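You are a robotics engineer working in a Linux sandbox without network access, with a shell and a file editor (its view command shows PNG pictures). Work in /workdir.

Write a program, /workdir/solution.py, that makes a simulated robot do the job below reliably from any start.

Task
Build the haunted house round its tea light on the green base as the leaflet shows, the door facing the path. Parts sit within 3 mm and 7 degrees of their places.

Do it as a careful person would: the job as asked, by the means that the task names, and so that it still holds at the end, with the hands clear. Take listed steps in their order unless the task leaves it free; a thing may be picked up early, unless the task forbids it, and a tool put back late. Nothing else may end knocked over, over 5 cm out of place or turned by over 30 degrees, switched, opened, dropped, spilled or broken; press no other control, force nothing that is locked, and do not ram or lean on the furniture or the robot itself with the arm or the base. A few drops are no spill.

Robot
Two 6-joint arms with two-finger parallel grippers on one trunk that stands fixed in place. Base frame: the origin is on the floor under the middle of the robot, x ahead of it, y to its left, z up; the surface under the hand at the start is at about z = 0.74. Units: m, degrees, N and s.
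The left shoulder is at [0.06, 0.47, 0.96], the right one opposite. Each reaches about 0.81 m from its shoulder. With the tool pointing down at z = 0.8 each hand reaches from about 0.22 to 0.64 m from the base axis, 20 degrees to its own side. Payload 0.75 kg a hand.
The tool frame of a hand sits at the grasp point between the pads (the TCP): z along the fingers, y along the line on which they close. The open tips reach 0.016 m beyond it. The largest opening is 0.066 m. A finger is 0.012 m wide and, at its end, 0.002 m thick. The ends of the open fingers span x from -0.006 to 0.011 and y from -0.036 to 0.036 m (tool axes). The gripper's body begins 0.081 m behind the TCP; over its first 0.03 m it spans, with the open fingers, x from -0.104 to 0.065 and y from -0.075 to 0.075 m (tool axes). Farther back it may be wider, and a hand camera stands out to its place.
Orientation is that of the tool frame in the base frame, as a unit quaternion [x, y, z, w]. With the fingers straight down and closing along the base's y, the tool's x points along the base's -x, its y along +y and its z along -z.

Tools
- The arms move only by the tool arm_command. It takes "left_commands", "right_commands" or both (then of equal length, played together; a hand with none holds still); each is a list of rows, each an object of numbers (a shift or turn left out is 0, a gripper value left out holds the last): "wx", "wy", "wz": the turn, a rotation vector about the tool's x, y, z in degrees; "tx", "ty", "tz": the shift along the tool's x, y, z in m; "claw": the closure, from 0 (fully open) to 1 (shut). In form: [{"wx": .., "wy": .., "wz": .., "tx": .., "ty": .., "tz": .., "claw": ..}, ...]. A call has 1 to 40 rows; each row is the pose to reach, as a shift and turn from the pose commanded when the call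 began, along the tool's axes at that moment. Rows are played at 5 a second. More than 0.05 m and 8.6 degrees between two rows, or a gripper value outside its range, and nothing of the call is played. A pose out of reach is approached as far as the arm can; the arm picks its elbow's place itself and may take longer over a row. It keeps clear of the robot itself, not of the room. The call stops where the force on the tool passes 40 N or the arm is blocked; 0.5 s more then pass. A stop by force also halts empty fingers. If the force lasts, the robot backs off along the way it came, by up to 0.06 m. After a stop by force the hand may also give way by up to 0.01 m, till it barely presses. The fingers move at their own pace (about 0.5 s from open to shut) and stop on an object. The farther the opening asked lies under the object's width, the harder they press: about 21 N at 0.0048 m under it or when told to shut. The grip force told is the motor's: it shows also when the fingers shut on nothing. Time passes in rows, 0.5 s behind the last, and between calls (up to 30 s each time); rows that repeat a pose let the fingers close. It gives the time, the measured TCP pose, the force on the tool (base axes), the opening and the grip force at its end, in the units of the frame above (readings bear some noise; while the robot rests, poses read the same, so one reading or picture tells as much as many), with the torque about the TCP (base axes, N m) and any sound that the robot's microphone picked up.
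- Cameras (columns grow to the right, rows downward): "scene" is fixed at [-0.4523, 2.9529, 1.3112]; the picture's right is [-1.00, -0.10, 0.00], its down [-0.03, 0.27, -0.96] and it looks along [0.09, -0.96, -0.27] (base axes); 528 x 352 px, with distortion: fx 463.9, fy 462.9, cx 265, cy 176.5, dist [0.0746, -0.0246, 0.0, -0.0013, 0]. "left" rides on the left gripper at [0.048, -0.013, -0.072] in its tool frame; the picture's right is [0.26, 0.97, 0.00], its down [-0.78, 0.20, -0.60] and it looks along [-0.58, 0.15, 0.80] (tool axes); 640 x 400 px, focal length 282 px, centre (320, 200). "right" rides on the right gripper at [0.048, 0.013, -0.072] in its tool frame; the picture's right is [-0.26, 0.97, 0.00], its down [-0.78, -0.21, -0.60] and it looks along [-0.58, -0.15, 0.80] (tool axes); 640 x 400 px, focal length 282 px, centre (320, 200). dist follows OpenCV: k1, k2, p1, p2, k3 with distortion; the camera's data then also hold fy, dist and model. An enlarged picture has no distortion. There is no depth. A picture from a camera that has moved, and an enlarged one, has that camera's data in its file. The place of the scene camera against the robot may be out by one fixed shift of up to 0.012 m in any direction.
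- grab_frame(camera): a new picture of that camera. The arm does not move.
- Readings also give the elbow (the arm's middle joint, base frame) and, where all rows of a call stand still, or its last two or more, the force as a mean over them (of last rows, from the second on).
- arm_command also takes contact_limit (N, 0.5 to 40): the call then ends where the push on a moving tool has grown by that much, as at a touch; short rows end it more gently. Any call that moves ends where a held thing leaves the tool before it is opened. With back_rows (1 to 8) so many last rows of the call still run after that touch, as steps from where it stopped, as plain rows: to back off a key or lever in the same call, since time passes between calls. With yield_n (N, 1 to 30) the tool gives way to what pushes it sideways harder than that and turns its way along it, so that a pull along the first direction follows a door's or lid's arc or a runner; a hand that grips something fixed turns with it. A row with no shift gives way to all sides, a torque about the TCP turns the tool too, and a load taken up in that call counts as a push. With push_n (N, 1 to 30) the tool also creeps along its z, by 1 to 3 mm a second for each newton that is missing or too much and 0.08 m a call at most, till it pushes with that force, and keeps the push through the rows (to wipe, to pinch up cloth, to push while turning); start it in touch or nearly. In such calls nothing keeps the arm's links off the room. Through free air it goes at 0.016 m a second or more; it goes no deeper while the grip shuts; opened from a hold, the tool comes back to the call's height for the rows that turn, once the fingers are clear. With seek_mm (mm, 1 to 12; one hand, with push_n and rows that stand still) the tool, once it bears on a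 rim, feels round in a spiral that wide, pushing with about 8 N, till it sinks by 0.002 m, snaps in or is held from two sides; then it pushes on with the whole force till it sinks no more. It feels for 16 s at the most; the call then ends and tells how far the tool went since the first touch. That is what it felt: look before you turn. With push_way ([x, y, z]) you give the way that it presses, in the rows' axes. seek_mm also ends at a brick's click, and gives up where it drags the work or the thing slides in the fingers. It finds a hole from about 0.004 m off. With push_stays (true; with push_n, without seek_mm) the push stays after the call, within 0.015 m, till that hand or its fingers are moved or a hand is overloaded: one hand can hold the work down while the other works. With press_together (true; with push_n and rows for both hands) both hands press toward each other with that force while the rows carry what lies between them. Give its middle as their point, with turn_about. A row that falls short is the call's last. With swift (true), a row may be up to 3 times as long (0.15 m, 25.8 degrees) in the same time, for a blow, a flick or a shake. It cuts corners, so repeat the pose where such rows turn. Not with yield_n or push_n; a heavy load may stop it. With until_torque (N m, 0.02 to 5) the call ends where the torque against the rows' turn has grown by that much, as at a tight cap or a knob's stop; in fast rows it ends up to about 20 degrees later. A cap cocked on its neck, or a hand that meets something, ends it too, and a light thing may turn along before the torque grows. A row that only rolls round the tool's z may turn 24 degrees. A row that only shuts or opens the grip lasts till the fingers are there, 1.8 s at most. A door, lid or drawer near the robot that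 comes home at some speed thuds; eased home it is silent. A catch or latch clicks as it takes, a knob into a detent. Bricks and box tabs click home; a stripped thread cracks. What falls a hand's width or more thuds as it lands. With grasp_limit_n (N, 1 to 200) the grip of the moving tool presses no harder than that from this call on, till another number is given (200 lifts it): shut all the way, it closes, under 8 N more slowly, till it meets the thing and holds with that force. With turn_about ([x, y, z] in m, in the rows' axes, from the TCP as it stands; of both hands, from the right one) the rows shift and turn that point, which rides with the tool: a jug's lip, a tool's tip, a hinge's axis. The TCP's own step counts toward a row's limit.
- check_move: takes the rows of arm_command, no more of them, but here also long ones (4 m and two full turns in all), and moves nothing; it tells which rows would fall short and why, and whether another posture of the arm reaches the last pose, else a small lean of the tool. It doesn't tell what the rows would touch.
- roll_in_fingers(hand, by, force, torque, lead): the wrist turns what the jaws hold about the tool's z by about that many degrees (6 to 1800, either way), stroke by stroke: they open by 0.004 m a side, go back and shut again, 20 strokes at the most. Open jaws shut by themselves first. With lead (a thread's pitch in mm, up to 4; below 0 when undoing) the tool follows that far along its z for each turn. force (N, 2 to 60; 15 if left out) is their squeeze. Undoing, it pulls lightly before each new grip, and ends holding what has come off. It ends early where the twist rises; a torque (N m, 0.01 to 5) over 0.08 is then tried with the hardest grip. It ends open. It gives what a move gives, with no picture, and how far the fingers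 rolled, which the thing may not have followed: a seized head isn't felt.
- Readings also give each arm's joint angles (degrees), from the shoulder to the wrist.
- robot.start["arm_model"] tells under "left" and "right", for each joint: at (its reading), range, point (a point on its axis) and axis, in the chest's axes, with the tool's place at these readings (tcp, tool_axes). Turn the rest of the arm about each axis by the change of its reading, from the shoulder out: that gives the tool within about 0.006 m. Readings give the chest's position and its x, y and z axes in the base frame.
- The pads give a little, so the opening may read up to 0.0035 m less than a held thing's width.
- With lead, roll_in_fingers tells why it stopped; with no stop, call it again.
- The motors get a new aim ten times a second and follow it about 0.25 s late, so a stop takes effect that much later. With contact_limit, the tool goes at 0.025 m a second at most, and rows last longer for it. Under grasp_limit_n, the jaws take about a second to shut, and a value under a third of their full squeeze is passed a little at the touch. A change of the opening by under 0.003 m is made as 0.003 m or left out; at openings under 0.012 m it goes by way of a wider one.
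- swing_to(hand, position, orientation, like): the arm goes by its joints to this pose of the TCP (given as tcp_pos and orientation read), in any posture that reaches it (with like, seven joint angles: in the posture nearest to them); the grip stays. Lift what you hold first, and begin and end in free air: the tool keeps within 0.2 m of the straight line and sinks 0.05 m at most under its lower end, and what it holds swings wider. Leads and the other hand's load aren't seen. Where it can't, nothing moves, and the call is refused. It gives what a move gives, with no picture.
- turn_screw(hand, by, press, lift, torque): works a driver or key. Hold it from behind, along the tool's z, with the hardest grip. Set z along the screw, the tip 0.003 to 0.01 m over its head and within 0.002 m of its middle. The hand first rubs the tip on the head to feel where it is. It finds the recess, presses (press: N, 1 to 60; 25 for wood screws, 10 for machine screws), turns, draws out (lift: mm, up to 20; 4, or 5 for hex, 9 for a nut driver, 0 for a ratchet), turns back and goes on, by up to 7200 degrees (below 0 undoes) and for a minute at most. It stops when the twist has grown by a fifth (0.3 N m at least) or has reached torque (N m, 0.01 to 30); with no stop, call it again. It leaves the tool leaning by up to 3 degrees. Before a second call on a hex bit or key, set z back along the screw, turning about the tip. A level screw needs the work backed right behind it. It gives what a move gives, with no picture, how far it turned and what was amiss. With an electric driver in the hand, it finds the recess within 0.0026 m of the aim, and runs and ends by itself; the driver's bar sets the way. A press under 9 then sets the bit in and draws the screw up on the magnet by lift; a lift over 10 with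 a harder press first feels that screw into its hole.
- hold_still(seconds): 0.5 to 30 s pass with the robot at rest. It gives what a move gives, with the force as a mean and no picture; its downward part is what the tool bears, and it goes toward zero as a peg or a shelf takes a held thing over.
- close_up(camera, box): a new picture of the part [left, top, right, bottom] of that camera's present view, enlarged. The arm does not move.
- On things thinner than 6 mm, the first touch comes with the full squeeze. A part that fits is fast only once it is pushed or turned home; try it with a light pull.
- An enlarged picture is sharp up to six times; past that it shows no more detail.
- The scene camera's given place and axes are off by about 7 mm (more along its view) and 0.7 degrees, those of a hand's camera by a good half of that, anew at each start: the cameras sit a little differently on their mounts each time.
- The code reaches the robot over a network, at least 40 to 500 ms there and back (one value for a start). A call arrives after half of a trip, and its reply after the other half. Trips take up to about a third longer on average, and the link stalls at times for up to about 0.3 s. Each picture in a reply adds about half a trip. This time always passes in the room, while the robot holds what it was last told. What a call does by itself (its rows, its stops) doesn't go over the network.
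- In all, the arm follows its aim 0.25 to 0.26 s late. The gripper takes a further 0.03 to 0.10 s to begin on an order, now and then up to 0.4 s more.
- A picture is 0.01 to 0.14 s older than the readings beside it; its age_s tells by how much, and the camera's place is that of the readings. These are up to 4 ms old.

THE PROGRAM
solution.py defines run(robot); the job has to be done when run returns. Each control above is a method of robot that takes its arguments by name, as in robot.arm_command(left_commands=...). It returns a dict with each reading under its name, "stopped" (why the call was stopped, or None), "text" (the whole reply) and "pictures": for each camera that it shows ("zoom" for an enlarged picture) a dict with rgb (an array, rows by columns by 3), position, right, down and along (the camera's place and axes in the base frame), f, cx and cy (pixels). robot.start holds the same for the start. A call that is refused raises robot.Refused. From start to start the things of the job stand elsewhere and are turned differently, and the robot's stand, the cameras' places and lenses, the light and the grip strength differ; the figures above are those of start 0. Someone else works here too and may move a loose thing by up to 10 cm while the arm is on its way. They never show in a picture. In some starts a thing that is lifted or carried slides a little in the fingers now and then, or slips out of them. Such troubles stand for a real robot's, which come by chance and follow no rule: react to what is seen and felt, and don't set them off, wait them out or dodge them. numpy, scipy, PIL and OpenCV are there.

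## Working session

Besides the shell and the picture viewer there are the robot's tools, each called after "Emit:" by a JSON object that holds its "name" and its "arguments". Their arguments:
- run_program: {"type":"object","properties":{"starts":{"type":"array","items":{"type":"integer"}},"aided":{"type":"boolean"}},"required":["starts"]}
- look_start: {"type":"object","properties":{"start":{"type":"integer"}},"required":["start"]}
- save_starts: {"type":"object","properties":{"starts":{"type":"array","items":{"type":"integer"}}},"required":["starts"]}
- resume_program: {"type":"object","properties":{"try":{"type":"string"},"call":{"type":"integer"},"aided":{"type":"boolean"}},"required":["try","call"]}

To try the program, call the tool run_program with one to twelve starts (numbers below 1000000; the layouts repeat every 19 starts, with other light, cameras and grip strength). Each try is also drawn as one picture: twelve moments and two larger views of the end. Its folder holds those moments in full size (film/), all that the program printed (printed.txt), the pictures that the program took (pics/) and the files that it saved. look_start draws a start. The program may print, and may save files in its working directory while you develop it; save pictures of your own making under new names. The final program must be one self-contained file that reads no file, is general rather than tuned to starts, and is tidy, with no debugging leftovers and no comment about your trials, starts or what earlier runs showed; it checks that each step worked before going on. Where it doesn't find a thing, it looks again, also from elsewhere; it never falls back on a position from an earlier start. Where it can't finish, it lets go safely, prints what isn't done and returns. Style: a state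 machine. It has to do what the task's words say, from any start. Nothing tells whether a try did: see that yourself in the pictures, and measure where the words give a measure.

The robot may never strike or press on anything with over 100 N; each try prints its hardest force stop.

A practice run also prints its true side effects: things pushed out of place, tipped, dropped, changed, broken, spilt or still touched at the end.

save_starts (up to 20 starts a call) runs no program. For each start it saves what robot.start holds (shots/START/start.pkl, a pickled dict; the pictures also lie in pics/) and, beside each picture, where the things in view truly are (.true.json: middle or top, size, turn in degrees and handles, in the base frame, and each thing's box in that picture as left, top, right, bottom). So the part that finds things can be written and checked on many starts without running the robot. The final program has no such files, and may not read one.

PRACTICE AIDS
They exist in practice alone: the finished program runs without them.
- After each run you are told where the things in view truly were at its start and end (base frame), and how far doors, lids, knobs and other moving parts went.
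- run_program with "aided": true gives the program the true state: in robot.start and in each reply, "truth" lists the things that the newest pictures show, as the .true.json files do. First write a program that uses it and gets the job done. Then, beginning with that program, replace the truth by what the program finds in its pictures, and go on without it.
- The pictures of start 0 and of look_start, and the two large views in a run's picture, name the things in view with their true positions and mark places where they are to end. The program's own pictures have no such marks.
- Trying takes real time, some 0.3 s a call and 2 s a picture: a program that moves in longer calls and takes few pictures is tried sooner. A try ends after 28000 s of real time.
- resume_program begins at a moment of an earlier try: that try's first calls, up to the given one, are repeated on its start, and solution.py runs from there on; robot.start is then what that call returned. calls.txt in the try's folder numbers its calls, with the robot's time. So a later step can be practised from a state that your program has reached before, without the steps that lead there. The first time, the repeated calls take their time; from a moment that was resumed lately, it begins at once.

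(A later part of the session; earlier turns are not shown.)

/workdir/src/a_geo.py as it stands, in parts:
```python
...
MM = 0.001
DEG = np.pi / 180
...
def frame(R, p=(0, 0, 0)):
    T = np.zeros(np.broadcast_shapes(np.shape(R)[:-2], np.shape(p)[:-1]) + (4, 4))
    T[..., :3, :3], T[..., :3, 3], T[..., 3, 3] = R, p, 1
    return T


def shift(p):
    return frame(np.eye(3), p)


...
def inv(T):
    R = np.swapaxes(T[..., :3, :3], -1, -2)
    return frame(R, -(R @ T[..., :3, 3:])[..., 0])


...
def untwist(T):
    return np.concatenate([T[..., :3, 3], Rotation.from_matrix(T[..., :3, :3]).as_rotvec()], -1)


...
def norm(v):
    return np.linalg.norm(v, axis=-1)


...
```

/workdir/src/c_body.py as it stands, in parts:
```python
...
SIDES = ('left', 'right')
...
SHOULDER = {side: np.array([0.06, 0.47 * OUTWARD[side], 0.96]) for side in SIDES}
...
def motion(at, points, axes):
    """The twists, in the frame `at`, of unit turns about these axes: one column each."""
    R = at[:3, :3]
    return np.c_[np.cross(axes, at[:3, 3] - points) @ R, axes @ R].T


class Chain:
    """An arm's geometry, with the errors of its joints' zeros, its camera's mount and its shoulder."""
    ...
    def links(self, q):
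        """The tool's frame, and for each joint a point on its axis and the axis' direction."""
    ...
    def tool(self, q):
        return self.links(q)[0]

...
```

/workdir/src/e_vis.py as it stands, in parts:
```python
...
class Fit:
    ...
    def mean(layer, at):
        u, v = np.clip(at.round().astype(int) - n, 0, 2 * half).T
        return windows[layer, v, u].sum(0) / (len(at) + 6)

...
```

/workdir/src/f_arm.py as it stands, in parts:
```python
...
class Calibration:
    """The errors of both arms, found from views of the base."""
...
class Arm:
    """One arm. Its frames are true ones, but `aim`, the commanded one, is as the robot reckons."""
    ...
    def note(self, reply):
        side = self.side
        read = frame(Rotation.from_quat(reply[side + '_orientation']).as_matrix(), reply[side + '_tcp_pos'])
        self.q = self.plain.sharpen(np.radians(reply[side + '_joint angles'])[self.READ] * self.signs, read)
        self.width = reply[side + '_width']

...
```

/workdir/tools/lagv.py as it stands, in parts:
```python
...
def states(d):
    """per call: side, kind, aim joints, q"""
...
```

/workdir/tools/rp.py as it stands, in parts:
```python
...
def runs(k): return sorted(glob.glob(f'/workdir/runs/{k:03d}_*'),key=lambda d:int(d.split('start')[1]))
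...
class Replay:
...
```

```bash
cd /workdir/tools; python lagv.py ../runs/020_start22 138 190 | cut -c1-230
```

```text
138 q [  59.18   44.28   66.74  -11.38   53.02 -132.5 ]
139 r shift 1 daim [ 0.35  0.58 -0.18 -0.18 -0.33  0.51] dq [ 0.13  0.52  0.05 -0.24 -0.42  0.58] lag [-0.14  0.38  0.13  0.16  0.15 -0.37] dp [-0.7  0.5 -5.2] F [0.8, 1.1, 0.8]
140 r shift 1 daim [ 0.    0.3  -0.03 -0.04 -0.26  0.07] dq [ 0.09  0.45 -0.12 -0.26 -0.11  0.37] lag [-0.05  0.53  0.04 -0.05  0.3  -0.08] dp [-0.2  0.2 -3.7] F [0.7, 0.0, 0.9]
141 r shift 1 daim [-0.27  0.16 -0.11  0.09 -0.1  -0.3 ] dq [-0.04  0.21  0.14  0.14 -0.14 -0.19] lag [0.17 0.58 0.29 0.   0.27 0.04] dp [-0.4 -0.7 -2.9] F [-2.1, -2.7, 0.8]
142 r shift 1 daim [-0.07 -0.25 -0.2   0.1   0.42 -0.2 ] dq [-0.1   0.08 -0.1  -0.02  0.09 -0.22] lag [ 0.14  0.9   0.39 -0.11 -0.07  0.02] dp [ 1.  -0.6 -0.3] F [-1.6, -1.5, 0.5]
143 r shift 1 daim [ 0.3   0.17 -0.29 -0.08  0.18  0.31] dq [ 0.07 -0.05 -0.02 -0.11  0.18  0.22] lag [-0.08  0.69  0.67 -0.14 -0.07 -0.07] dp [-0.5 -0.1  0.5] F [-4.1, -5.1, 0.6]
144 r shift 1 daim [ 0.05  0.29 -0.71  0.05  0.42 -0.05] dq [ 0.02  0.14 -0.57  0.16  0.32 -0.24] lag [-0.11  0.53  0.81 -0.03 -0.17 -0.26] dp [0.4 1.6 1.5] F [-4.0, -5.2, 0.3]
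145 r shift 6 daim [-0.    1.37  0.71 -0.33 -2.03  0.54] dq [ 0.01  0.62 -0.25 -0.43 -0.97  0.34] lag [-0.1  -0.22 -0.15 -0.13  0.89 -0.47] dp [ 2.2  2.4 -3.8] F [-2.7, -5.8, 10.3]
146 r shift 2 daim [-0.   -1.06 -0.53  0.26  1.56 -0.42] dq [ 0.    0.01 -0.05  0.12  0.53  0.02] lag [-0.1   0.86  0.34 -0.27 -0.14 -0.03] dp [-0.9 -1.3 -0.4] F [-0.7, -2.7, 0.6]
147 r turn 7 daim [-0.   -3.76 -1.77  0.56  3.86 -1.4 ] dq [ 0.02 -1.58 -1.62  0.64  4.   -1.27] lag [-0.08  3.03  0.49 -0.19  0.01  0.09] dp [-1.2 -1.3 21.9] F [0.8, -0.9, -2.5]
148 r turn 5 daim [-0.    0.09 -0.72  0.15  1.52 -0.45] dq [-0.02 -0.06 -0.56  0.14  1.35 -0.13] lag [-0.1   2.88  0.65 -0.19 -0.16  0.41] dp [-0.6 -1.6  2.7] F [-0.1, 0.9, -2.4]
149 r turn 5 daim [-0.   -0.04 -0.59  0.13  1.36 -0.12] dq [ 0.   -0.16 -0.33  0.32  1.17 -0.4 ] lag [-0.1   2.76  0.91 -0.   -0.35  0.14] dp [-1.5 -1.5  2.5] F [0.0, -0.9, -2.7]
150 r turn 4 daim [-0.36 -0.96  3.53 -0.3  -4.52  0.86] dq [-0.18 -0.67  2.12 -0.02 -3.67  0.73] lag [ 0.08  3.05 -0.51  0.27  0.5   0.01] dp [ 2.   2.3 -2.5] F [4.8, 6.2, -1.1]
153 r turn 10 daim [ 0.66  2.31  2.86 -2.26 -4.66  3.12] dq [ 0.52 -0.24  3.46 -2.55 -4.88  3.08] lag [-0.06  0.5   0.09 -0.02  0.28 -0.02] dp [ -0.6   0.1 -12. ] F [0.1, -0.4, 0.6]
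154 r shift 1 daim [-0.29  0.79 -1.08  0.17  0.22 -0.43] dq [-0.1   0.95 -0.74  0.25  0.36 -0.6 ] lag [ 0.13  0.66  0.44  0.07  0.42 -0.2 ] dp [ 0.7  0.1 -5.9] F [-3.0, -4.1, -0.1]
155 r shift 1 daim [ 0.26  0.36 -0.47 -0.08  0.16  0.28] dq [ 0.01  0.28 -0.4  -0.03 -0.04  0.01] lag [-0.13  0.58  0.51  0.12  0.22 -0.46] dp [ 0.8  1.4 -0.5] F [-2.5, -5.7, -0.3]
156 r shift 1 daim [-0.07  0.25 -0.12  0.   -0.14 -0.04] dq [-0.02  0.18 -0.03 -0.02 -0.15  0.02] lag [-0.08  0.51  0.59  0.1   0.22 -0.4 ] dp [ 0.3  0.1 -1.5] F [-3.2, -5.2, 0.4]
157 r shift 6 daim [-0.    1.45  0.67 -0.43 -2.06  0.66] dq [ 0.05  0.63 -0.15 -0.53 -1.74  0.54] lag [-0.04 -0.3  -0.23  0.    0.54 -0.53] dp [ 2.6  4.5 -3.7] F [-2.3, -2.6, 8.5]
158 r shift 2 daim [-0.   -1.15 -0.51  0.34  1.61 -0.52] dq [ 0.03 -0.05 -0.02  0.01  0.51  0.09] lag [-0.01  0.8   0.26 -0.32 -0.57  0.08] dp [-0.8 -1.2  0.1] F [0.7, -0.3, 6.2]
159 r turn 7 daim [-0.   -3.88 -1.77  0.68  3.39 -1.47] dq [-0.03 -1.8  -1.26  0.77  3.68 -1.46] lag [-0.04  2.88  0.77 -0.23 -0.27  0.1 ] dp [-0.8 -1.7 22.1] F [1.0, -0.1, -2.1]
160 r turn 5 daim [-0.   -0.09 -0.41  0.16  1.22 -0.51] dq [ 0.   -0.04 -0.49  0.27  1.33 -0.07] lag [-0.04  2.93  0.69 -0.12 -0.17  0.53] dp [-1.1 -1.6  1.9] F [-1.2, -1.6, -2.1]
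161 r turn 5 daim [-0.   -0.02 -0.52  0.25  1.34 -0.06] dq [ 0.03 -0.07 -0.41  0.34  1.42 -0.42] lag [-0.    2.88  0.79 -0.03 -0.08  0.18] dp [-1.9 -1.9  1.7] F [-0.1, -0.3, -1.4]
162 r turn 4 daim [-0.06 -0.85  3.37 -0.62 -3.7   1.33] dq [-0.02 -0.94  2.58 -0.18 -3.44  0.66] lag [ 0.04  2.79  0.    0.41  0.17 -0.5 ] dp [-0.6  0.7 -2.3] F [3.8, 6.4, -1.4]
165 r turn 8 daim [ 0.04  3.13  0.89 -0.75 -2.03  0.68] dq [-0.04  0.84  0.78 -0.83 -1.76  0.59] lag [-0.03  0.5  -0.1   0.33  0.43 -0.59] dp [  1.6  -0.7 -11.1] F [-0.1, 0.6, 1.5]
166 r shift 1 daim [ 0.04  0.59  0.02 -0.14 -0.59  0.24] dq [ 0.02  0.69 -0.19 -0.21 -0.35  0.46] lag [-0.05  0.6  -0.31  0.25  0.67 -0.36] dp [ 0.5  0.5 -5.5] F [0.1, 0.4, 1.3]
167 r shift 1 daim [-0.24  0.44 -0.72  0.15  0.22 -0.37] dq [ 0.04  0.42  0.27 -0.23 -0.32  0.15] lag [ 0.23  0.57  0.67 -0.13  0.14  0.15] dp [-0.6 -1.1 -5.4] F [-2.2, -4.9, 0.7]
168 r shift 1 daim [-0.04  0.1  -0.48  0.09  0.36 -0.17] dq [-0.1   0.07 -0.44  0.13  0.09 -0.21] lag [ 0.18  0.54  0.71 -0.08 -0.13  0.11] dp [1.5 1.2 1.7] F [-3.5, -5.9, 0.5]
169 r shift 1 daim [ 0.39  0.21 -0.26 -0.14  0.13  0.45] dq [ 0.05  0.16 -0.18  0.09  0.1   0.11] lag [-0.16  0.49  0.79  0.14 -0.16 -0.23] dp [-0.5  0.6 -0.7] F [-2.2, -6.0, 0.4]
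170 r shift 1 daim [-0.    0.06 -0.18  0.02  0.11 -0.04] dq [ 0.02  0.04 -0.11  0.01  0.08 -0.  ] lag [-0.14  0.46  0.86  0.13 -0.19 -0.19] dp [-0.   0.3  0.2] F [-2.5, -4.9, -0.6]
171 r shift 1 daim [-0.41  0.05 -0.06  0.16 -0.08 -0.48] dq [-0.14  0.06 -0.06 -0.03  0.07 -0.14] lag [ 0.12  0.47  0.85 -0.05 -0.04  0.15] dp [ 1.3 -0.9 -0.3] F [-3.0, -5.0, 0.3]
172 r shift 1 daim [ 0.41  0.02  0.52 -0.26 -0.44  0.64] dq [ 0.13  0.05 -0.09 -0.11 -0.07  0.31] lag [-0.15  0.49  0.24  0.1   0.32 -0.18] dp [-0.6  1.2  0.2] F [0.1, -1.5, 0.2]
173 r shift 1 daim [-0.12 -0.43 -0.26  0.18  0.64 -0.36] dq [-0.02  0.01 -0.    0.08  0.31  0.02] lag [-0.04  0.93  0.5  -0.   -0.01  0.19] dp [-0.4 -1.  -0.4] F [-1.5, -3.6, -0.3]
174 r shift 1 daim [ 0.12  0.32  0.24 -0.16 -0.53  0.32] dq [ 0.04  0.02 -0.01 -0.04 -0.17 -0.04] lag [-0.13  0.63  0.24  0.11  0.35 -0.16] dp [ 0.   0.7 -0. ] F [0.4, -0.6, 0.8]
175 r shift 6 daim [-0.    1.33  0.59 -0.41 -1.87  0.62] dq [ 0.02  0.44 -0.05 -0.44 -1.75  0.46] lag [-0.11 -0.26 -0.4   0.08  0.47 -0.32] dp [ 2.6  4.4 -2.3] F [-0.8, 0.3, 7.9]
176 r shift 2 daim [ 0.   -1.15 -0.5   0.35  1.59 -0.53] dq [ 0.03 -0.15  0.19  0.02  0.39 -0.  ] lag [-0.08  0.74  0.29 -0.25 -0.74  0.2 ] dp [-1.1 -1.6 -0. ] F [0.8, 1.5, 5.3]
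177 r turn 7 daim [-0.   -3.96 -1.73  0.78  3.21 -1.39] dq [ 0.03 -1.95 -0.84  0.79  3.51 -1.03] lag [-0.05  2.75  1.17 -0.24 -0.44  0.56] dp [-2.  -2.4 21.2] F [-1.2, -0.6, -2.0]
178 r turn 5 daim [-0.   -0.23  0.    0.16  1.06 -0.06] dq [-0.01 -0.11 -0.39  0.37  1.44 -0.38] lag [-0.07  2.87  0.77 -0.03 -0.06  0.24] dp [-1.5 -2.2  1.9] F [-1.0, -0.7, -1.9]
179 r turn 5 daim [-0.   -0.1  -0.42  0.35  1.45 -0.37] dq [ 0.06 -0.22 -0.02  0.03  0.92 -0.18] lag [-0.01  2.74  1.17 -0.35 -0.58  0.43] dp [-1.5 -2.   1.6] F [0.2, -0.6, -2.9]
180 r turn 4 daim [-0.09 -0.42  2.37 -0.66 -3.22  0.73] dq [-0.02 -0.3   1.1  -0.04 -2.41  0.07] lag [ 0.06  2.86 -0.11  0.27  0.23 -0.24] dp [ 0.8  3.  -1.2] F [3.6, 6.8, -1.2]
183 r turn 8 daim [ 0.01  3.37  0.39 -0.59 -1.53  0.77] dq [-0.02  1.06  0.25 -0.91 -1.37  1.29] lag [ 0.03  0.56 -0.25 -0.04  0.4   0.29] dp [  2.3   0.1 -10.5] F [0.4, 1.4, 1.8]
184 r shift 1 daim [ 0.33  0.39  0.37 -0.27 -0.67  0.62] dq [ 0.26  0.2   0.63 -0.26 -0.75  0.56] lag [-0.04  0.37  0.01 -0.03  0.32  0.23] dp [-2.6  0.3 -4.9] F [1.1, 0.8, 2.1]
185 r shift 1 daim [-0.3   0.29  0.04  0.04 -0.39 -0.24] dq [-0.    0.47  0.12 -0.04 -0.43  0.01] lag [ 0.26  0.55  0.08 -0.11  0.28  0.48] dp [-0.2 -0.2 -5.1] F [-0.3, -0.7, 0.7]
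186 r shift 1 daim [-0.14  0.22 -0.87  0.18  0.6  -0.36] dq [-0.14  0.15 -0.1   0.04  0.16 -0.29] lag [ 0.25  0.48  0.85 -0.26 -0.16  0.56] dp [ 1.  -1.1 -1.1] F [-3.0, -4.3, 0.4]
187 r shift 1 daim [ 0.44  0.36 -0.82 -0.07  0.54  0.37] dq [ 0.11  0.36 -0.83 -0.02  0.58  0.01] lag [-0.07  0.48  0.83 -0.21 -0.12  0.2 ] dp [0.2 1.9 0.6] F [-3.5, -6.4, -0.5]
188 r shift 6 daim [ 0.    1.35  0.63 -0.41 -1.91  0.63] dq [-0.02  0.53 -0.14 -0.47 -0.76  0.12] lag [-0.09 -0.34  0.07 -0.27  1.04 -0.32] dp [ 1.9  1.3 -3.7] F [-3.5, -8.1, 9.4]
189 r shift 4 daim [ 0.    1.1   0.36 -0.33 -1.41  0.49] dq [-0.26  0.3  -0.05 -0.75 -1.59  0.33] lag [-0.35 -1.14 -0.33 -0.69  0.86 -0.48] dp [ 5.6  2.3 -0.8] F [-1.8, -6.3, 15.9]
190 r shift 2 daim [ 0.   -2.09 -0.79  0.63  2.79 -0.95] dq [ 0.11  0.37  0.05  1.06  1.72 -0.11] lag [-0.25  1.32  0.51 -0.26 -0.21  0.37] dp [-6.  -4.7 -6.4] F [0.1, -1.7, 0.1]
```

```bash
cd /workdir; grep -E "homed|push|== insert|approach|SETBACK" runs/020_start25/trace.txt | cut -c1-130 | head -150
```

```text
  47 == approach t=127 cpu=46 base left cost 0.00 tilt 0 w 55+5 at [403.5 57.3 740.0] 107 to [340.0 0.0 740.0]
  57    homed [-0.08 0.09 1.02] in 3
  65 == approach t=181 cpu=47 tea light left cost 0.23 tilt 0 w 37+11 at [292.8 227.1 740.3] 10 to [342.1 22.7 754.6]
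  74    homed [0.32 0.16 2.62] in 2
  79 == insert t=204 cpu=48
  89    homed [1.59 0.23 0.46] in 9
  90    push [-0.0 -0.0 -10.0] -> [2.56 -0.85 -1.95]
  91    push [-0.0 -0.0 -7.5] -> [3.86 -2.89 -2.57]
  92    push [0.0 0.0 14.5] -> [2.20 -0.44 -2.35]
  93 SETBACK the tea light did not go in
  96 == insert t=220 cpu=48
 106    homed [-0.26 0.39 -0.02] in 9
 107    push [-0.0 -0.0 -9.5] -> [0.75 -0.11 -2.62]
 108    push [-0.0 -0.0 -6.9] -> [0.81 -0.25 -6.44]
 109    push [0.0 0.0 9.9] -> [-0.00 1.13 -6.21]
 114 == approach t=238 cpu=51 post right cost 0.07 tilt 20 w 16+11 at [444.1 -147.4 743.4] -99 to [375.7 60.5 744.7]
 124    homed [-0.79 0.25 0.07] in 3
 129 == insert t=265 cpu=51
 139    homed [-0.15 -0.22 -0.05] in 9
 140    push [-0.0 -0.0 -15.5] -> [1.23 3.20 -4.27]
 141    push [-0.0 -0.0 -11.2] -> [1.51 4.10 -12.45]
 142    push [0.0 0.0 14.3] -> [0.36 3.33 -12.26]
 147 == approach t=284 cpu=53 post right cost 0.01 tilt 10 w 16+11 at [437.6 -190.8 743.7] -99 to [303.6 55.7 744.5]
 156    homed [0.23 -0.19 2.86] in 3
 161 == insert t=315 cpu=54
 165    homed [-0.29 -0.07 1.36] in 3
 166    push [-0.0 -0.0 -16.9] -> [-0.21 0.40 -10.75]
 167    push [-0.0 -0.0 -4.7] -> [-0.02 0.91 -12.95]
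 168    push [0.0 0.0 7.3] -> [-0.02 1.01 -12.95]
 173 == approach t=329 cpu=55 post right cost 0.01 tilt 10 w 16+11 at [430.2 -235.8 744.3] -99 to [379.5 -12.5 743.5]
 182    homed [-0.09 -0.07 2.40] in 2
 188 == insert t=354 cpu=56
 197    homed [-0.01 -0.14 0.58] in 8
 198    push [-0.0 -0.0 -16.1] -> [3.87 4.15 -1.40]
 199    push [0.0 0.0 14.1] -> [2.32 1.60 -1.41]
 200 SETBACK the post did not go in
 204 == insert t=371 cpu=56
 208    homed [0.32 -0.29 1.03] in 3
 209    push [-0.0 -0.0 -16.5] -> [3.85 2.82 -2.75]
 210    push [0.0 0.0 12.8] -> [3.11 1.62 -3.00]
 211 SETBACK the post did not go in
 215 == insert t=384 cpu=56
 220    homed [-0.42 -0.08 -0.16] in 4
 221    push [-0.0 -0.0 -15.3] -> [2.38 2.21 -3.34]
 222    push [0.0 0.0 12.2] -> [1.12 0.42 -4.44]
 223 SETBACK the post did not go in
 228 == insert t=400 cpu=56
 238    homed [0.49 -0.37 -0.44] in 9
 239    push [-0.0 -0.0 -15.1] -> [1.63 0.05 -3.68]
 240    push [-0.0 -0.0 -11.8] -> [3.51 1.46 -12.25]
 241    push [0.0 0.0 15.1] -> [3.03 -0.26 -12.40]
 246 == approach t=419 cpu=57 post right cost 0.00 tilt 0 w 16+11 at [422.8 -280.5 743.8] -99 to [308.4 -15.9 743.6]
 255    homed [-0.40 0.28 0.55] in 3
 262 == insert t=449 cpu=58
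 269    homed [-0.16 -0.05 -0.15] in 6
 270    push [-0.0 -0.0 -15.3] -> [0.08 1.41 -11.16]
 271    push [-0.0 -0.0 -4.3] -> [0.83 2.10 -11.33]
 272    push [0.0 0.0 8.5] -> [0.94 2.09 -11.33]
 277 == approach t=466 cpu=58 window wall left cost 0.01 tilt 10 w 5+11 at [426.6 269.7 742.9] -91 to [378.2 24.8 754.1]
 287    homed [-0.21 0.11 3.33] in 3
 292 == insert t=495 cpu=59
 299    homed [-0.02 -0.23 -0.19] in 6
 300    push [-0.0 -0.0 -17.0] -> [2.85 -6.38 -3.46]
 301    push [0.0 0.0 13.7] -> [-0.92 -1.51 -3.19]
 302 SETBACK the window wall did not go in
 306 == insert t=511 cpu=59
 316    homed [0.23 -0.01 -0.17] in 9
 317    push [-0.0 -0.0 -17.0] -> [1.73 -0.18 -15.23]
 318    push [-3.1 -1.8 -16.7] -> [0.64 -0.51 -31.33]
 319    push [-0.5 0.5 -17.0] -> [-0.04 -1.44 -48.34]
 320    push [1.8 3.0 -17.9] -> [0.14 1.17 -66.04]
 321    push [-0.0 -0.0 -5.5] -> [1.32 0.51 -68.62]
 322    push [0.0 0.0 5.0] -> [1.32 0.23 -68.51]
 327 == approach t=534 cpu=60 window wall left cost 0.00 tilt 0 w 5+11 at [459.2 269.0 744.7] -91 to [307.1 21.5 754.4]
 336    homed [-0.46 -0.08 3.54] in 2
 338 SETBACK the left arm finds no free way
 344 == insert t=563 cpu=62
 350    homed [0.00 0.15 0.63] in 5
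 351    push [-0.0 -0.0 -17.0] -> [1.14 -1.33 -12.26]
 352    push [-3.1 0.4 -16.5] -> [0.88 -1.12 -27.27]
 353    push [-0.9 1.0 -17.0] -> [0.48 0.27 -42.86]
 354    push [-0.6 0.1 -17.5] -> [0.67 0.66 -61.76]
 355    push [-0.0 -0.0 -9.7] -> [0.82 0.84 -70.05]
 356    push [0.0 0.0 7.1] -> [0.72 0.94 -70.15]
 361 == approach t=583 cpu=62 window wall left cost 0.00 tilt 0 w 5+11 at [490.2 267.9 744.8] -92 to [341.0 60.0 754.8]
 370    homed [0.29 0.34 2.89] in 3
 378 == insert t=607 cpu=63
 383    homed [-0.20 -0.11 -0.29] in 4
 384    push [-0.0 -0.0 -17.0] -> [1.02 -2.21 -14.69]
 385    push [1.2 1.4 -15.3] -> [0.68 -1.63 -29.69]
 386    push [-0.7 1.5 -17.0] -> [0.18 -0.25 -47.00]
 387    push [-0.3 0.1 -17.3] -> [0.12 -0.22 -63.91]
 388    push [-0.0 -0.0 -7.6] -> [0.61 -0.97 -67.31]
 389    push [0.0 0.0 8.6] -> [0.60 -0.34 -67.31]
 394 == approach t=626 cpu=63 door wall left cost 0.04 tilt 20 w 5+11 at [393.0 272.2 745.2] -92 to [344.6 -12.3 754.8]
 405    homed [-0.64 0.41 -0.31] in 5
 410 == insert t=649 cpu=64
 414    homed [0.07 -0.43 0.05] in 3
 415    push [-0.0 -0.0 -17.0] -> [0.44 -2.03 -13.67]
 416    push [-2.5 1.6 -17.9] -> [-1.05 0.20 -30.70]
 417    push [3.1 1.6 -17.6] -> [-0.77 0.55 -48.05]
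 418    push [0.7 -0.2 -17.9] -> [-0.29 0.49 -65.89]
 419    push [-0.0 -0.0 -5.6] -> [0.70 -0.04 -68.80]
 420    push [0.0 0.0 4.8] -> [0.92 -0.25 -68.79]
 425 == approach t=667 cpu=64 upper storey left cost 0.33 tilt 20 w 58+8 at [642.5 228.2 739.5] 67 to [342.5 23.5 814.8]
 435    homed [-0.33 -0.48 0.64] in 5
 440 == insert t=688 cpu=65
 450    homed [0.41 0.73 -0.72] in 9
 451    push [-0.0 -0.0 -10.8] -> [1.90 -1.55 -6.42]
 452    push [-0.0 -0.0 -5.1] -> [2.25 -2.80 -8.21]
 453    push [0.0 0.0 8.4] -> [1.89 -2.31 -8.22]
 458 == approach t=706 cpu=65 roof left cost 0.01 tilt 10 w 20+11 at [512.7 398.9 739.5] 171 to [342.8 24.7 864.2]
 467    homed [-0.83 0.11 2.52] in 3
 472 == insert t=728 cpu=65
 475    homed [-0.15 0.20 1.65] in 2
 476    push [-0.0 -0.0 -13.1] -> [2.36 -3.60 -3.49]
 477    push [-0.0 -0.0 -8.0] -> [3.20 -4.97 -4.14]
 478    push [0.0 0.0 15.4] -> [-0.21 -0.33 -3.72]
 479 SETBACK the roof did not go in
 484 == insert t=742 cpu=65
 492    homed [0.03 -0.43 0.21] in 7
 493    push [-0.0 -0.0 -11.7] -> [0.59 -0.77 -6.28]
 494    push [-0.0 -0.0 -5.2] -> [1.93 -1.75 -8.55]
 495    push [0.0 0.0 8.2] -> [0.94 0.08 -8.76]
 500 == approach t=758 cpu=66 chimney right cost 0.07 tilt 20 w 15+11 at [521.5 -364.7 739.9] 56 to [368.3 25.7 890.4]
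 509    homed [0.03 0.48 3.24] in 2
 515 == insert t=788 cpu=67
 523    homed [-0.38 0.21 -0.49] in 7
 524    push [-0.0 -0.0 -15.0] -> [-0.09 0.05 -9.54]
 525    push [-0.0 -0.0 -6.0] -> [0.21 0.83 -12.89]
 526    push [0.0 0.0 8.6] -> [-1.61 -2.02 -12.20]
 531 == approach t=805 cpu=67 chimney right cost 0.09 tilt 30 w 15+11 at [559.1 -54.4 736.9] 38 to [317.3 20.8 890.0]
 542    homed [-0.07 -0.19 0.21] in 4
 548 == insert t=834 cpu=68
 558    homed [-0.01 -0.46 -0.14] in 9
 559    push [-0.0 -0.0 -15.4] -> [1.34 2.35 -11.25]
 560    push [-0.0 -0.0 -4.3] -> [3.14 3.15 -12.02]
 561    push [0.0 0.0 7.7] -> [2.84 1.64 -12.27]
 570 SETBACK the chimney does not sit well
```

```bash
cd /workdir; ls dev/e*.py; cat tools/lag3.py | head -40; cat tools/lag4.py | head -40; ls runs | head -40 | tr '\n' ' '; cat dev/e15.py 2>/dev/null | head -60
```

```text
dev/e1.py
dev/e10.py
dev/e11.py
dev/e2.py
dev/e3.py
dev/e4.py
dev/e5.py
dev/e6.py
dev/e7.py
dev/e8.py
dev/e9.py
from lagv import *
D=[];E=[]
for d in runs(20):
    R=Replay(d); cal=Calibration(); arms={s:Arm(R,s,cal) for s in SIDES}; last={}
    for i,(n,kw,r) in enumerate(R.L):
        if isinstance(r,str) or not i: continue
        if n in('swing_to','arm_command'):
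            s=kw.get('hand') or ('left' if 'left_commands' in kw else 'right'); a=arms[s]; a.note(r); raw=np.radians(r[s+'_joint angles'])[a.READ]*a.signs
            read=frame(Rotation.from_quat(r[s+'_orientation']).as_matrix(),r[s+'_tcp_pos'])
            D.append(untwist(inv(a.plain.tool(raw))@read)/np.r_[MM,MM,MM,DEG,DEG,DEG]); last[s]=(i,raw,read)
            if len(D)<3: print(r[s+'_joint angles'],r[s+'_orientation'],r[s+'_tcp_pos'])
        elif kw['camera'] in last and last[kw['camera']][0]==i-1:
            s=kw['camera']; a=arms[s]; data=list(r['pictures'].values())[0]
            u,_,vt=np.linalg.svd(np.c_[data['right'],data['down'],data['along']]); T=frame(u@vt,data['position']-a.skew)@inv(a.plain.mount)
            E.append(np.r_[untwist(inv(T)@a.plain.tool(last[s][1])),untwist(inv(T)@last[s][2])]/np.tile(np.r_[MM,MM,MM,DEG,DEG,DEG],2))
np.set_printoptions(precision=3)
print('joints vs read',np.mean(D,0),np.std(D,0)); print('cam vs joints | read',np.mean(E,0),np.std(E,0))
rows=pickle.load(open('/tmp/rows.pkl','rb'))
# change of lag in quiet shift calls
X=np.array([r['lag']-r['plag'] for r in rows if r['k']=='shift' and r['n']==1 and np.abs(r['da']).max()<0.25]); print(len(X),X.std(0)); print(np.corrcoef(X.T))
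X=np.array([r['dq'] for r in rows if r['k']=='shift' and np.abs(r['da']).max()<0.001]); print('grip only',len(X),X.std(0)); print(np.corrcoef(X.T))
from lagv import *
for d in runs(20)[:1]:
    S=states(d); L=load(d); prev={}; k=0
    for i,(s,kk,aj,q,aim,aims,r) in S.items():
        if s in prev and kk=='shift' and np.abs(aj-prev[s][0]).max()<1e-6 and r[s+'_width']>0.012 and r[s+'_grip_force']<5 and prev[s][2][s+'_grip_force']<5:
            c=Chain(s); p=prev[s][2]; k+=1
            if k<22: print(i,i-prev[s][3],s[0],'dt %.1f'%(r['time_s']-p['time_s']),'dJ',(np.array(r[s+'_joint angles'])-p[s+'_joint angles'])[[0,1,3,4,5,6]],'dP',(np.array(r[s+'_tcp_pos'])-p[s+'_tcp_pos'])*1000,'dR',untwist(inv(c.tool(prev[s][1]))@c.tool(q))[3:]/DEG,'dq',(q-prev[s][1])/DEG)
        prev[s]=(aj,q,r,i)
    # the resting arm's readings
    for i in range(110,120): r=L[i][2]; print(i,r.get('left_joint angles'),r.get('left_orientation'),r.get('left_tcp_pos'),'|',r.get('right_joint angles'),r.get('right_orientation'))
002_start1 003_start0 004_start0 005_start3 006_start3 007_start3 008_start3 009_start3 010_start5 011_start28 011_start9 012_start9 013_start0 013_start1 013_start2 014_start9 015_start3 015_start9 016_start0 016_start3 017_start0 017_start3 018_start9 019_start0 019_start1 019_start10 019_start14 019_start17 019_start4 020_start22 020_start25 
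```

```bash
cd /workdir/tools; python - <<'E'
from lagv import *
S=states('../runs/020_start22')
for i in (139,140,165,166,167): print(S[i][-1]['text'][:900].replace('\n',' | ')); print()
E
```

```text
time_s: 339.8 | left_tcp_pos: [0.4468, 0.2433, 1.0017] | left_orientation: [0.561, 0.752, -0.342, 0.043] | left_contact_force: [-1.8, -0.3, -0.4] | left_ft_torque: [0.03, 0.03, 0.06] | left_width: 0.0658 | left_grip_force: 0.0 | left_joint angles: [14.2, 22.7, 0.0, 78.8, 38.6, 91.0, -63.1] | left_elbow: [0.2259, 0.4279, 1.2141] | right_tcp_pos: [0.3878, 0.0195, 0.8311] | right_orientation: [0.976, 0.146, 0.152, -0.058] | right_contact_force: [0.8, 1.1, 0.8] | right_ft_torque: [-0.1, 0.05, -0.01] | right_width: 0.0151 | right_grip_force: 33.4 | right_joint angles: [59.3, 44.8, 0.0, 66.7, -11.7, 52.6, -131.8] | right_elbow: [0.1889, -0.2519, 1.131] | right joints allow a turn about the tool's z of: [300.0, -40.0] | chest position: [0.0001, 0.0001, 0.9601] | chest axes: [[1.0, 0.0, 0.0], [0.0, 1.0, 0.0], [0.0, 0.0, 1.0]]

time_s: 340.7 | left_tcp_pos: [0.4468, 0.2433, 1.0017] | left_orientation: [0.561, 0.752, -0.342, 0.043] | left_contact_force: [-0.5, 0.1, 0.2] | left_ft_torque: [0.03, -0.03, -0.01] | left_width: 0.0658 | left_grip_force: 0.2 | left_joint angles: [14.2, 22.7, 0.0, 78.8, 38.6, 91.0, -63.1] | left_elbow: [0.2259, 0.4279, 1.2141] | right_tcp_pos: [0.3876, 0.0197, 0.8274] | right_orientation: [0.976, 0.145, 0.152, -0.056] | right_contact_force: [0.7, 0.0, 0.9] | right_ft_torque: [-0.07, 0.12, -0.01] | right_width: 0.0151 | right_grip_force: 32.8 | right_joint angles: [59.3, 45.2, 0.0, 66.8, -11.8, 52.4, -131.7] | right_elbow: [0.1901, -0.2511, 1.1292] | right joints allow a turn about the tool's z of: [300.0, -40.0] | chest position: [0.0001, 0.0001, 0.9601]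 | chest axes: [[1.0, 0.0, 0.0], [0.0, 1.0, 0.0], [0.0, 0.0, 1.0]]

time_s: 374.6 | left_tcp_pos: [0.4469, 0.2434, 1.0007] | left_orientation: [0.561, 0.752, -0.344, 0.042] | left_contact_force: [-0.2, 0.0, 0.5] | left_ft_torque: [0.03, 0.03, 0.0] | left_width: 0.0658 | left_grip_force: 0.0 | left_joint angles: [14.2, 22.9, 0.0, 78.8, 38.7, 91.0, -63.1] | left_elbow: [0.2259, 0.428, 1.2129] | right_tcp_pos: [0.3883, 0.0187, 0.8354] | right_orientation: [0.973, 0.144, 0.167, -0.062] | right_contact_force: [-0.1, 0.6, 1.5] | right_ft_torque: [-0.08, 0.04, -0.02] | right_width: 0.0151 | right_grip_force: 33.1 | right_joint angles: [59.6, 43.6, 0.0, 68.7, -13.6, 50.6, -130.1] | right_elbow: [0.1861, -0.254, 1.1359] | right joints allow a turn about the tool's z of: [300.0, -40.0] | chest position: [0.0001, 0.0001, 0.9601] | chest axes: [[1.0, 0.0, 0.0], [0.0, 1.0, 0.0], [0.0, 0.0, 1.0]]

time_s: 375.5 | left_tcp_pos: [0.4469, 0.2434, 1.0006] | left_orientation: [0.561, 0.752, -0.344, 0.042] | left_contact_force: [-0.3, 0.2, 0.1] | left_ft_torque: [-0.02, 0.02, 0.02] | left_width: 0.0658 | left_grip_force: 0.1 | left_joint angles: [14.2, 22.9, 0.0, 78.8, 38.7, 91.0, -63.1] | left_elbow: [0.2259, 0.428, 1.2129] | right_tcp_pos: [0.3888, 0.0192, 0.8299] | right_orientation: [0.974, 0.142, 0.167, -0.061] | right_contact_force: [0.1, 0.4, 1.3] | right_ft_torque: [-0.12, 0.06, -0.04] | right_width: 0.0151 | right_grip_force: 32.5 | right_joint angles: [59.6, 44.2, 0.0, 68.7, -13.8, 50.1, -129.7] | right_elbow: [0.1869, -0.253, 1.1339] | right joints allow a turn about the tool's z of: [300.0, -40.0] | chest position: [0.0001, 0.0001, 0.9601] | chest axes: [[1.0, 0.0, 0.0], [0.0, 1.0, 0.0], [0.0, 0.0, 1.0]]

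time_s: 376.5 | left_tcp_pos: [0.4469, 0.2434, 1.0006] | left_orientation: [0.561, 0.752, -0.344, 0.042] | left_contact_force: [-0.4, 0.4, 0.1] | left_ft_torque: [-0.04, 0.01, 0.01] | left_width: 0.0658 | left_grip_force: 0.2 | left_joint angles: [14.2, 22.9, 0.0, 78.8, 38.7, 91.0, -63.1] | left_elbow: [0.2259, 0.428, 1.2129] | right_tcp_pos: [0.3882, 0.0181, 0.8245] | right_orientation: [0.974, 0.143, 0.166, -0.058] | right_contact_force: [-2.2, -4.9, 0.7] | right_ft_torque: [-0.03, 0.04, -0.03] | right_width: 0.0151 | right_grip_force: 33.1 | right_joint angles: [59.6, 44.7, 0.0, 68.7, -13.8, 50.0, -129.8] | right_elbow: [0.188, -0.2511, 1.1309] | right joints allow a turn about the tool's z of: [300.0, -40.0] | chest position: [0.0001, 0.0001, 0.9601] | chest axes: [[1.0, 0.0, 0.0], [0.0, 1.0, 0.0], [0.0, 0.0, 1.0]]
```

```bash
cd /workdir/tools; python - <<'E'
from lagv import *
D=[];E=[];Q=[]
for d in runs(20):
    R=Replay(d); cal=Calibration(); arms={s:Arm(R,s,cal) for s in SIDES}; last={}
    for i,(n,kw,r) in enumerate(R.L):
        if isinstance(r,str) or not i: continue
        if n in('swing_to','arm_command'):
            s=kw.get('hand') or ('left' if 'left_commands' in kw else 'right'); a=arms[s]; a.note(r); raw=np.radians(r[s+'_joint angles'])[a.READ]*a.signs
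            read=frame(Rotation.from_quat(r[s+'_orientation']).as_matrix(),r[s+'_tcp_pos'])
            D.append(untwist(inv(a.plain.tool(raw))@read)/np.r_[MM,MM,MM,DEG,DEG,DEG]); last[s]=(i,raw,read); Q.append((a.q-raw)/DEG)
        elif kw['camera'] in last and last[kw['camera']][0]==i-1:
            s=kw['camera']; a=arms[s]; data=list(r['pictures'].values())[0]
            u,_,vt=np.linalg.svd(np.c_[data['right'],data['down'],data['along']]); T=frame(u@vt,data['position']-a.skew)@inv(a.plain.mount)
            E.append(np.r_[untwist(inv(T)@a.plain.tool(last[s][1])),untwist(inv(T)@last[s][2])]/np.tile(np.r_[MM,MM,MM,DEG,DEG,DEG],2))
np.set_printoptions(precision=3)
print('joints vs read',np.mean(D,0),np.std(D,0)); print('cam vs joints | read',np.mean(E,0),np.std(E,0)); print(np.mean(Q,0),np.std(Q,0))
print(data['right'],data['position'])
S=states('../runs/020_start22'); pa=None
for i in range(138,190):
    if i in S:
        s,k,aj,q,aim,aims,r=S[i]; raw=np.array(r[s+'_joint angles'])[[0,1,3,4,5,6]]
        np.set_printoptions(precision=2)
        if pa is not None: print(i,k,len(aims),'daim',(aj-pa)/DEG,'dq',raw-pq,'lag',raw-aj/DEG)
        pa,pq=aj,raw
E
```

```text
joints vs read [-0.071  0.014 -0.194 -0.002 -0.045 -0.003] [0.271 0.26  0.284 0.062 0.059 0.076]
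cam vs joints | read [ 0.103  0.058  0.14  -0.019  0.031 -0.006  0.02   0.09  -0.054 -0.018 -0.016 -0.011] [0.329 0.285 0.311 0.07  0.073 0.062 0.229 0.233 0.201 0.078 0.08  0.063]
[ 0.002 -0.019 -0.004  0.001  0.023 -0.003] [0.039 0.054 0.086 0.078 0.09  0.094]
[-0.76  -0.648  0.044] [ 0.461 -0.166  0.942]
139 shift 1 daim [ 0.35  0.58 -0.18 -0.18 -0.33  0.51] dq [ 0.1  0.5  0.  -0.2 -0.4  0.6] lag [-0.15  0.38  0.04  0.09  0.15 -0.26]
140 shift 1 daim [ 0.    0.3  -0.03 -0.04 -0.26  0.07] dq [ 0.   0.4  0.1 -0.1 -0.2  0.1] lag [-0.15  0.48  0.16  0.03  0.21 -0.23]
141 shift 1 daim [-0.27  0.16 -0.11  0.09 -0.1  -0.3 ] dq [ 0.   0.3  0.   0.  -0.1  0. ] lag [ 0.12  0.61  0.28 -0.05  0.21  0.07]
142 shift 1 daim [-0.07 -0.25 -0.2   0.1   0.42 -0.2 ] dq [-0.1  0.   0.   0.   0.1 -0.3] lag [ 0.09  0.86  0.48 -0.15 -0.11 -0.03]
143 shift 1 daim [ 0.3   0.17 -0.29 -0.08  0.18  0.31] dq [ 0.1  0.  -0.1  0.   0.2  0.1] lag [-0.1   0.69  0.67 -0.07 -0.09 -0.25]
144 shift 1 daim [ 0.05  0.29 -0.71  0.05  0.42 -0.05] dq [ 0.1  0.2 -0.6  0.   0.3  0. ] lag [-0.05  0.6   0.78 -0.12 -0.21 -0.19]
145 shift 6 daim [-0.    1.37  0.71 -0.33 -2.03  0.54] dq [ 0.   0.6 -0.2 -0.4 -0.9  0.2] lag [-0.05 -0.17 -0.13 -0.18  0.92 -0.53]
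146 shift 2 daim [-0.   -1.06 -0.53  0.26  1.56 -0.42] dq [-0.1  0.   0.   0.1  0.4  0.1] lag [-0.15  0.9   0.4  -0.34 -0.24 -0.02]
147 turn 7 daim [-0.   -3.76 -1.77  0.56  3.86 -1.4 ] dq [ 0.1 -1.6 -1.6  0.7  4.  -1.4] lag [-0.05  3.05  0.57 -0.2  -0.1  -0.02]
148 turn 5 daim [-0.    0.09 -0.72  0.15  1.52 -0.45] dq [ 0.  -0.1 -0.5  0.1  1.3  0. ] lag [-0.05  2.86  0.79 -0.25 -0.32  0.44]
149 turn 5 daim [-0.   -0.04 -0.59  0.13  1.36 -0.12] dq [ 0.  -0.1 -0.6  0.3  1.4 -0.5] lag [-0.05  2.81  0.78 -0.08 -0.28  0.06]
150 turn 4 daim [-0.36 -0.96  3.53 -0.3  -4.52  0.86] dq [-0.2 -0.8  2.4  0.  -3.8  0.7] lag [ 0.11  2.96 -0.36  0.22  0.44 -0.1 ]
153 turn 10 daim [ 0.66  2.31  2.86 -2.26 -4.66  3.12] dq [ 0.5  0.   3.1 -2.5 -4.7  3. ] lag [-0.06  0.65 -0.11 -0.02  0.4  -0.21]
154 shift 1 daim [-0.29  0.79 -1.08  0.17  0.22 -0.43] dq [-0.1  0.8 -0.4  0.1  0.  -0.4] lag [ 0.13  0.66  0.57 -0.08  0.18 -0.19]
155 shift 1 daim [ 0.26  0.36 -0.47 -0.08  0.16  0.28] dq [ 0.   0.3 -0.4  0.   0.   0. ] lag [-0.13  0.6   0.64 -0.    0.02 -0.46]
156 shift 1 daim [-0.07  0.25 -0.12  0.   -0.14 -0.04] dq [ 0.   0.2 -0.2  0.   0.   0. ] lag [-0.07  0.55  0.55 -0.    0.16 -0.43]
157 shift 6 daim [-0.    1.45  0.67 -0.43 -2.06  0.66] dq [ 0.   0.6 -0.1 -0.4 -1.8  0.5] lag [-0.07 -0.3  -0.22  0.02  0.42 -0.58]
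158 shift 2 daim [-0.   -1.15 -0.51  0.34  1.61 -0.52] dq [ 0.   0.  -0.1  0.   0.6  0. ] lag [-0.07  0.85  0.19 -0.31 -0.59 -0.07]
159 turn 7 daim [-0.   -3.88 -1.77  0.68  3.39 -1.47] dq [ 0.  -1.8 -1.3  0.7  3.7 -1.3] lag [-0.06  2.93  0.66 -0.29 -0.28  0.11]
160 turn 5 daim [-0.   -0.09 -0.41  0.16  1.22 -0.51] dq [ 0.  -0.1 -0.4  0.2  1.3  0. ] lag [-0.06  2.92  0.68 -0.26 -0.2   0.61]
161 turn 5 daim [-0.   -0.02 -0.52  0.25  1.34 -0.06] dq [ 0.   0.  -0.4  0.5  1.4 -0.6] lag [-0.06  2.94  0.79 -0.01 -0.15  0.07]
162 turn 4 daim [-0.06 -0.85  3.37 -0.62 -3.7   1.33] dq [ 0.  -1.   2.5 -0.2 -3.4  0.7] lag [-0.    2.8  -0.08  0.41  0.15 -0.56]
165 turn 8 daim [ 0.04  3.13  0.89 -0.75 -2.03  0.68] dq [ 0.   0.9  0.8 -1.  -1.8  0.8] lag [-0.04  0.57 -0.16  0.16  0.38 -0.44]
166 shift 1 daim [ 0.04  0.59  0.02 -0.14 -0.59  0.24] dq [ 0.   0.6  0.  -0.2 -0.5  0.4] lag [-0.07  0.57 -0.19  0.1   0.47 -0.28]
167 shift 1 daim [-0.24  0.44 -0.72  0.15  0.22 -0.37] dq [ 0.   0.5  0.   0.  -0.1 -0.1] lag [ 0.17  0.63  0.53 -0.05  0.15 -0.01]
168 shift 1 daim [-0.04  0.1  -0.48  0.09  0.36 -0.17] dq [ 0.   0.1 -0.4  0.   0.1  0. ] lag [ 0.21  0.63  0.61 -0.14 -0.11  0.16]
169 shift 1 daim [ 0.39  0.21 -0.26 -0.14  0.13  0.45] dq [ 0.   0.1 -0.1  0.   0.1  0.1] lag [-0.18  0.52  0.77 -0.   -0.14 -0.19]
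170 shift 1 daim [-0.    0.06 -0.18  0.02  0.11 -0.04] dq [ 0.   0.  -0.1  0.   0.   0. ] lag [-0.18  0.46  0.85 -0.02 -0.25 -0.15]
171 shift 1 daim [-0.41  0.05 -0.06  0.16 -0.08 -0.48] dq [-0.1  0.1 -0.1  0.   0.1 -0.2] lag [ 0.13  0.51  0.8  -0.18 -0.07  0.13]
172 shift 1 daim [ 0.41  0.02  0.52 -0.26 -0.44  0.64] dq [ 0.1  0.   0.   0.  -0.2  0.3] lag [-0.18  0.49  0.29  0.08  0.17 -0.21]
173 shift 1 daim [-0.12 -0.43 -0.26  0.18  0.64 -0.36] dq [0.  0.  0.  0.  0.3 0. ] lag [-0.05  0.92  0.55 -0.1  -0.17  0.15]
174 shift 1 daim [ 0.12  0.32  0.24 -0.16 -0.53  0.32] dq [ 0.   0.   0.   0.  -0.1  0. ] lag [-0.17  0.59  0.3   0.06  0.25 -0.17]
175 shift 6 daim [-0.    1.33  0.59 -0.41 -1.87  0.62] dq [ 0.1  0.4  0.  -0.5 -1.9  0.5] lag [-0.07 -0.34 -0.29 -0.04  0.22 -0.29]
176 shift 2 daim [ 0.   -1.15 -0.5   0.35  1.59 -0.53] dq [ 0.   0.   0.1 -0.1  0.6  0. ] lag [-0.07  0.8   0.31 -0.49 -0.77  0.24]
177 turn 7 daim [-0.   -3.96 -1.73  0.78  3.21 -1.39] dq [ 0.  -2.  -0.9  0.9  3.5 -1. ] lag [-0.07  2.76  1.13 -0.37 -0.48  0.63]
178 turn 5 daim [-0.   -0.23  0.    0.16  1.06 -0.06] dq [ 0.1 -0.2 -0.2  0.3  1.3 -0.3] lag [ 0.03  2.79  0.93 -0.23 -0.24  0.39]
179 turn 5 daim [-0.   -0.1  -0.42  0.35  1.45 -0.37] dq [ 0.  -0.2 -0.1  0.2  1.1 -0.3] lag [ 0.03  2.69  1.24 -0.38 -0.59  0.46]
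180 turn 4 daim [-0.09 -0.42  2.37 -0.66 -3.22  0.73] dq [ 0.  -0.3  1.1 -0.1 -2.5  0.1] lag [ 0.11  2.81 -0.03  0.18  0.13 -0.18]
183 turn 8 daim [ 0.01  3.37  0.39 -0.59 -1.53  0.77] dq [-0.1  1.1  0.3 -0.9 -1.4  1.2] lag [ 0.    0.55 -0.12 -0.13  0.27  0.25]
184 shift 1 daim [ 0.33  0.39  0.37 -0.27 -0.67  0.62] dq [ 0.3  0.2  0.5 -0.3 -0.7  0.6] lag [-0.03  0.36  0.   -0.15  0.23  0.23]
185 shift 1 daim [-0.3   0.29  0.04  0.04 -0.39 -0.24] dq [ 0.   0.5  0.1  0.  -0.3  0. ] lag [ 0.27  0.57  0.06 -0.19  0.33  0.47]
186 shift 1 daim [-0.14  0.22 -0.87  0.18  0.6  -0.36] dq [-0.1  0.1  0.   0.   0.  -0.3] lag [ 0.31  0.45  0.93 -0.38 -0.27  0.54]
187 shift 1 daim [ 0.44  0.36 -0.82 -0.07  0.54  0.37] dq [ 0.1  0.4 -0.9  0.   0.6  0. ] lag [-0.03  0.49  0.84 -0.31 -0.21  0.17]
188 shift 6 daim [ 0.    1.35  0.63 -0.41 -1.91  0.63] dq [-0.1  0.5 -0.1 -0.4 -0.8  0.2] lag [-0.13 -0.36  0.12 -0.3   0.9  -0.26]
189 shift 4 daim [ 0.    1.1   0.36 -0.33 -1.41  0.49] dq [-0.2  0.3  0.  -0.7 -1.6  0.3] lag [-0.33 -1.16 -0.24 -0.67  0.71 -0.45]
```

```bash
cd /workdir/tools; cat > lag5.py <<'E'
from lagv import *
def rows_of(ds):
    rows=[]
    for d in ds:
        S=states(d); prev={}
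        for i,(s,k,aj,q,aim,aims,r) in S.items():
            c=Chain(s); sg=np.array([-1,1,1,-1,1,-1]) if s=='left' else np.ones(6)
            raw=np.radians(r[s+'_joint angles'])[[0,1,3,4,5,6]]*sg
            tool,pts,ax=c.links(raw); J=motion(shift(tool[:3,3]),pts,ax)
            tau=J.T@np.r_[r[s+'_contact_force'],r[s+'_ft_torque']]
            if s in prev: rows.append(dict(d=d,i=i,s=s,k=k,n=0 if aims is None else len(aims),q=raw/DEG,lag=(raw-aj)/DEG,da=(aj-prev[s][0])/DEG,dq=(raw-prev[s][1])/DEG,plag=(prev[s][1]-prev[s][0])/DEG,tau=tau,ptau=prev[s][2],F=np.array(r[s+'_contact_force']),held=r[s+'_grip_force']>10,r=norm((tool[:3,3]-SHOULDER[s])[:2]),dp=(aim[:3,3]-prev[s][3][:3,3])*1000))
            prev[s]=aj,raw,tau,aim
    return rows
if __name__=='__main__':
    rows=rows_of(runs(20)); np.set_printoptions(precision=3)
    A=lambda k,R=rows: np.array([r[k] for r in R])
    lag,tau,dq=A('lag'),A('tau'),A('dq')
    sh=A('k')=='shift'
    for j in range(6):
        m=sh
        dl=(lag-A('plag'))[m,j]; dt=(tau-A('ptau'))[m,j]; k=dl@dt/(dl@dl)
        print(j,'k Nm/deg %.3f  Nm/rad %.0f'%(k,k/DEG),'res of change (deg) %.3f'%(np.std(dt-k*dl)/abs(k)))
        free=(A('F')[:,2]<3)
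        for kind in('shift','turn'):
          for sg in(1,-1):
            m=(A('k')==kind)&(sg*dq[:,j]>0.15)&(sg*A('da')[:,j]>0)&free
            print('    ',kind,sg,m.sum(),'lag %.2f +- %.2f'%(lag[m,j].mean(),lag[m,j].std()),' tau/k %.2f +- %.2f'%(tau[m,j].mean()/k,tau[m,j].std()/abs(k)))
E
python lag5.py
```

```text
0 k Nm/deg 0.464  Nm/rad 27 res of change (deg) 0.879
     shift 1 17 lag -0.14 +- 0.08  tau/k -0.46 +- 0.59
     shift -1 20 lag 0.10 +- 0.06  tau/k 0.15 +- 0.62
     turn 1 119 lag -0.15 +- 0.20  tau/k -0.14 +- 0.82
     turn -1 109 lag 0.14 +- 0.15  tau/k 0.05 +- 0.82
1 k Nm/deg 3.541  Nm/rad 203 res of change (deg) 0.417
     shift 1 201 lag 0.32 +- 0.18  tau/k -0.06 +- 0.18
     shift -1 0 lag nan +- nan  tau/k nan +- nan
     turn 1 180 lag 0.29 +- 0.22  tau/k -0.06 +- 0.17
     turn -1 251 lag 2.14 +- 0.79  tau/k 0.17 +- 0.19
2 k Nm/deg 2.571  Nm/rad 147 res of change (deg) 0.344
     shift 1 120 lag -0.08 +- 0.21  tau/k -0.27 +- 0.10
     shift -1 67 lag 0.78 +- 0.25  tau/k 0.62 +- 0.15
     turn 1 198 lag -0.03 +- 0.22  tau/k -0.31 +- 0.20
     turn -1 254 lag 0.75 +- 0.31  tau/k 0.33 +- 0.20
3 k Nm/deg 0.208  Nm/rad 12 res of change (deg) 0.795
     shift 1 31 lag -0.19 +- 0.22  tau/k 0.07 +- 0.44
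     shift -1 26 lag 0.18 +- 0.17  tau/k -0.19 +- 0.42
     turn 1 166 lag -0.13 +- 0.22  tau/k 0.01 +- 0.67
     turn -1 192 lag 0.16 +- 0.23  tau/k -0.09 +- 0.71
4 k Nm/deg 0.089  Nm/rad 5 res of change (deg) 6.312
     shift 1 61 lag -0.23 +- 0.20  tau/k 9.26 +- 4.38
     shift -1 197 lag 0.24 +- 0.20  tau/k -0.46 +- 3.40
     turn 1 271 lag -0.21 +- 0.24  tau/k 1.48 +- 6.32
     turn -1 197 lag 0.19 +- 0.21  tau/k -2.00 +- 6.48
5 k Nm/deg 0.036  Nm/rad 2 res of change (deg) 0.900
     shift 1 54 lag -0.15 +- 0.16  tau/k 0.07 +- 0.64
     shift -1 54 lag 0.14 +- 0.22  tau/k -0.11 +- 0.63
     turn 1 196 lag -0.18 +- 0.23  tau/k -0.11 +- 0.84
     turn -1 195 lag 0.18 +- 0.25  tau/k 0.09 +- 0.72/workdir/tools/lag5.py:27: RuntimeWarning: Mean of empty slice.
  print('    ',kind,sg,m.sum(),'lag %.2f +- %.2f'%(lag[m,j].mean(),lag[m,j].std()),' tau/k %.2f +- %.2f'%(tau[m,j].mean()/k,tau[m,j].std()/abs(k)))
numpy/_core/_methods.py:144: RuntimeWarning: invalid value encountered in scalar divide
  ret = ret.dtype.type(ret / rcount)
numpy/_core/_methods.py:222: RuntimeWarning: Degrees of freedom <= 0 for slice
  ret = _var(a, axis=axis, dtype=dtype, out=out, ddof=ddof,
numpy/_core/_methods.py:180: RuntimeWarning: invalid value encountered in divide
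  arrmean = um.true_divide(arrmean, div, out=arrmean,
numpy/_core/_methods.py:214: RuntimeWarning: invalid value encountered in scalar divide
  ret = ret.dtype.type(ret / rcount)
```

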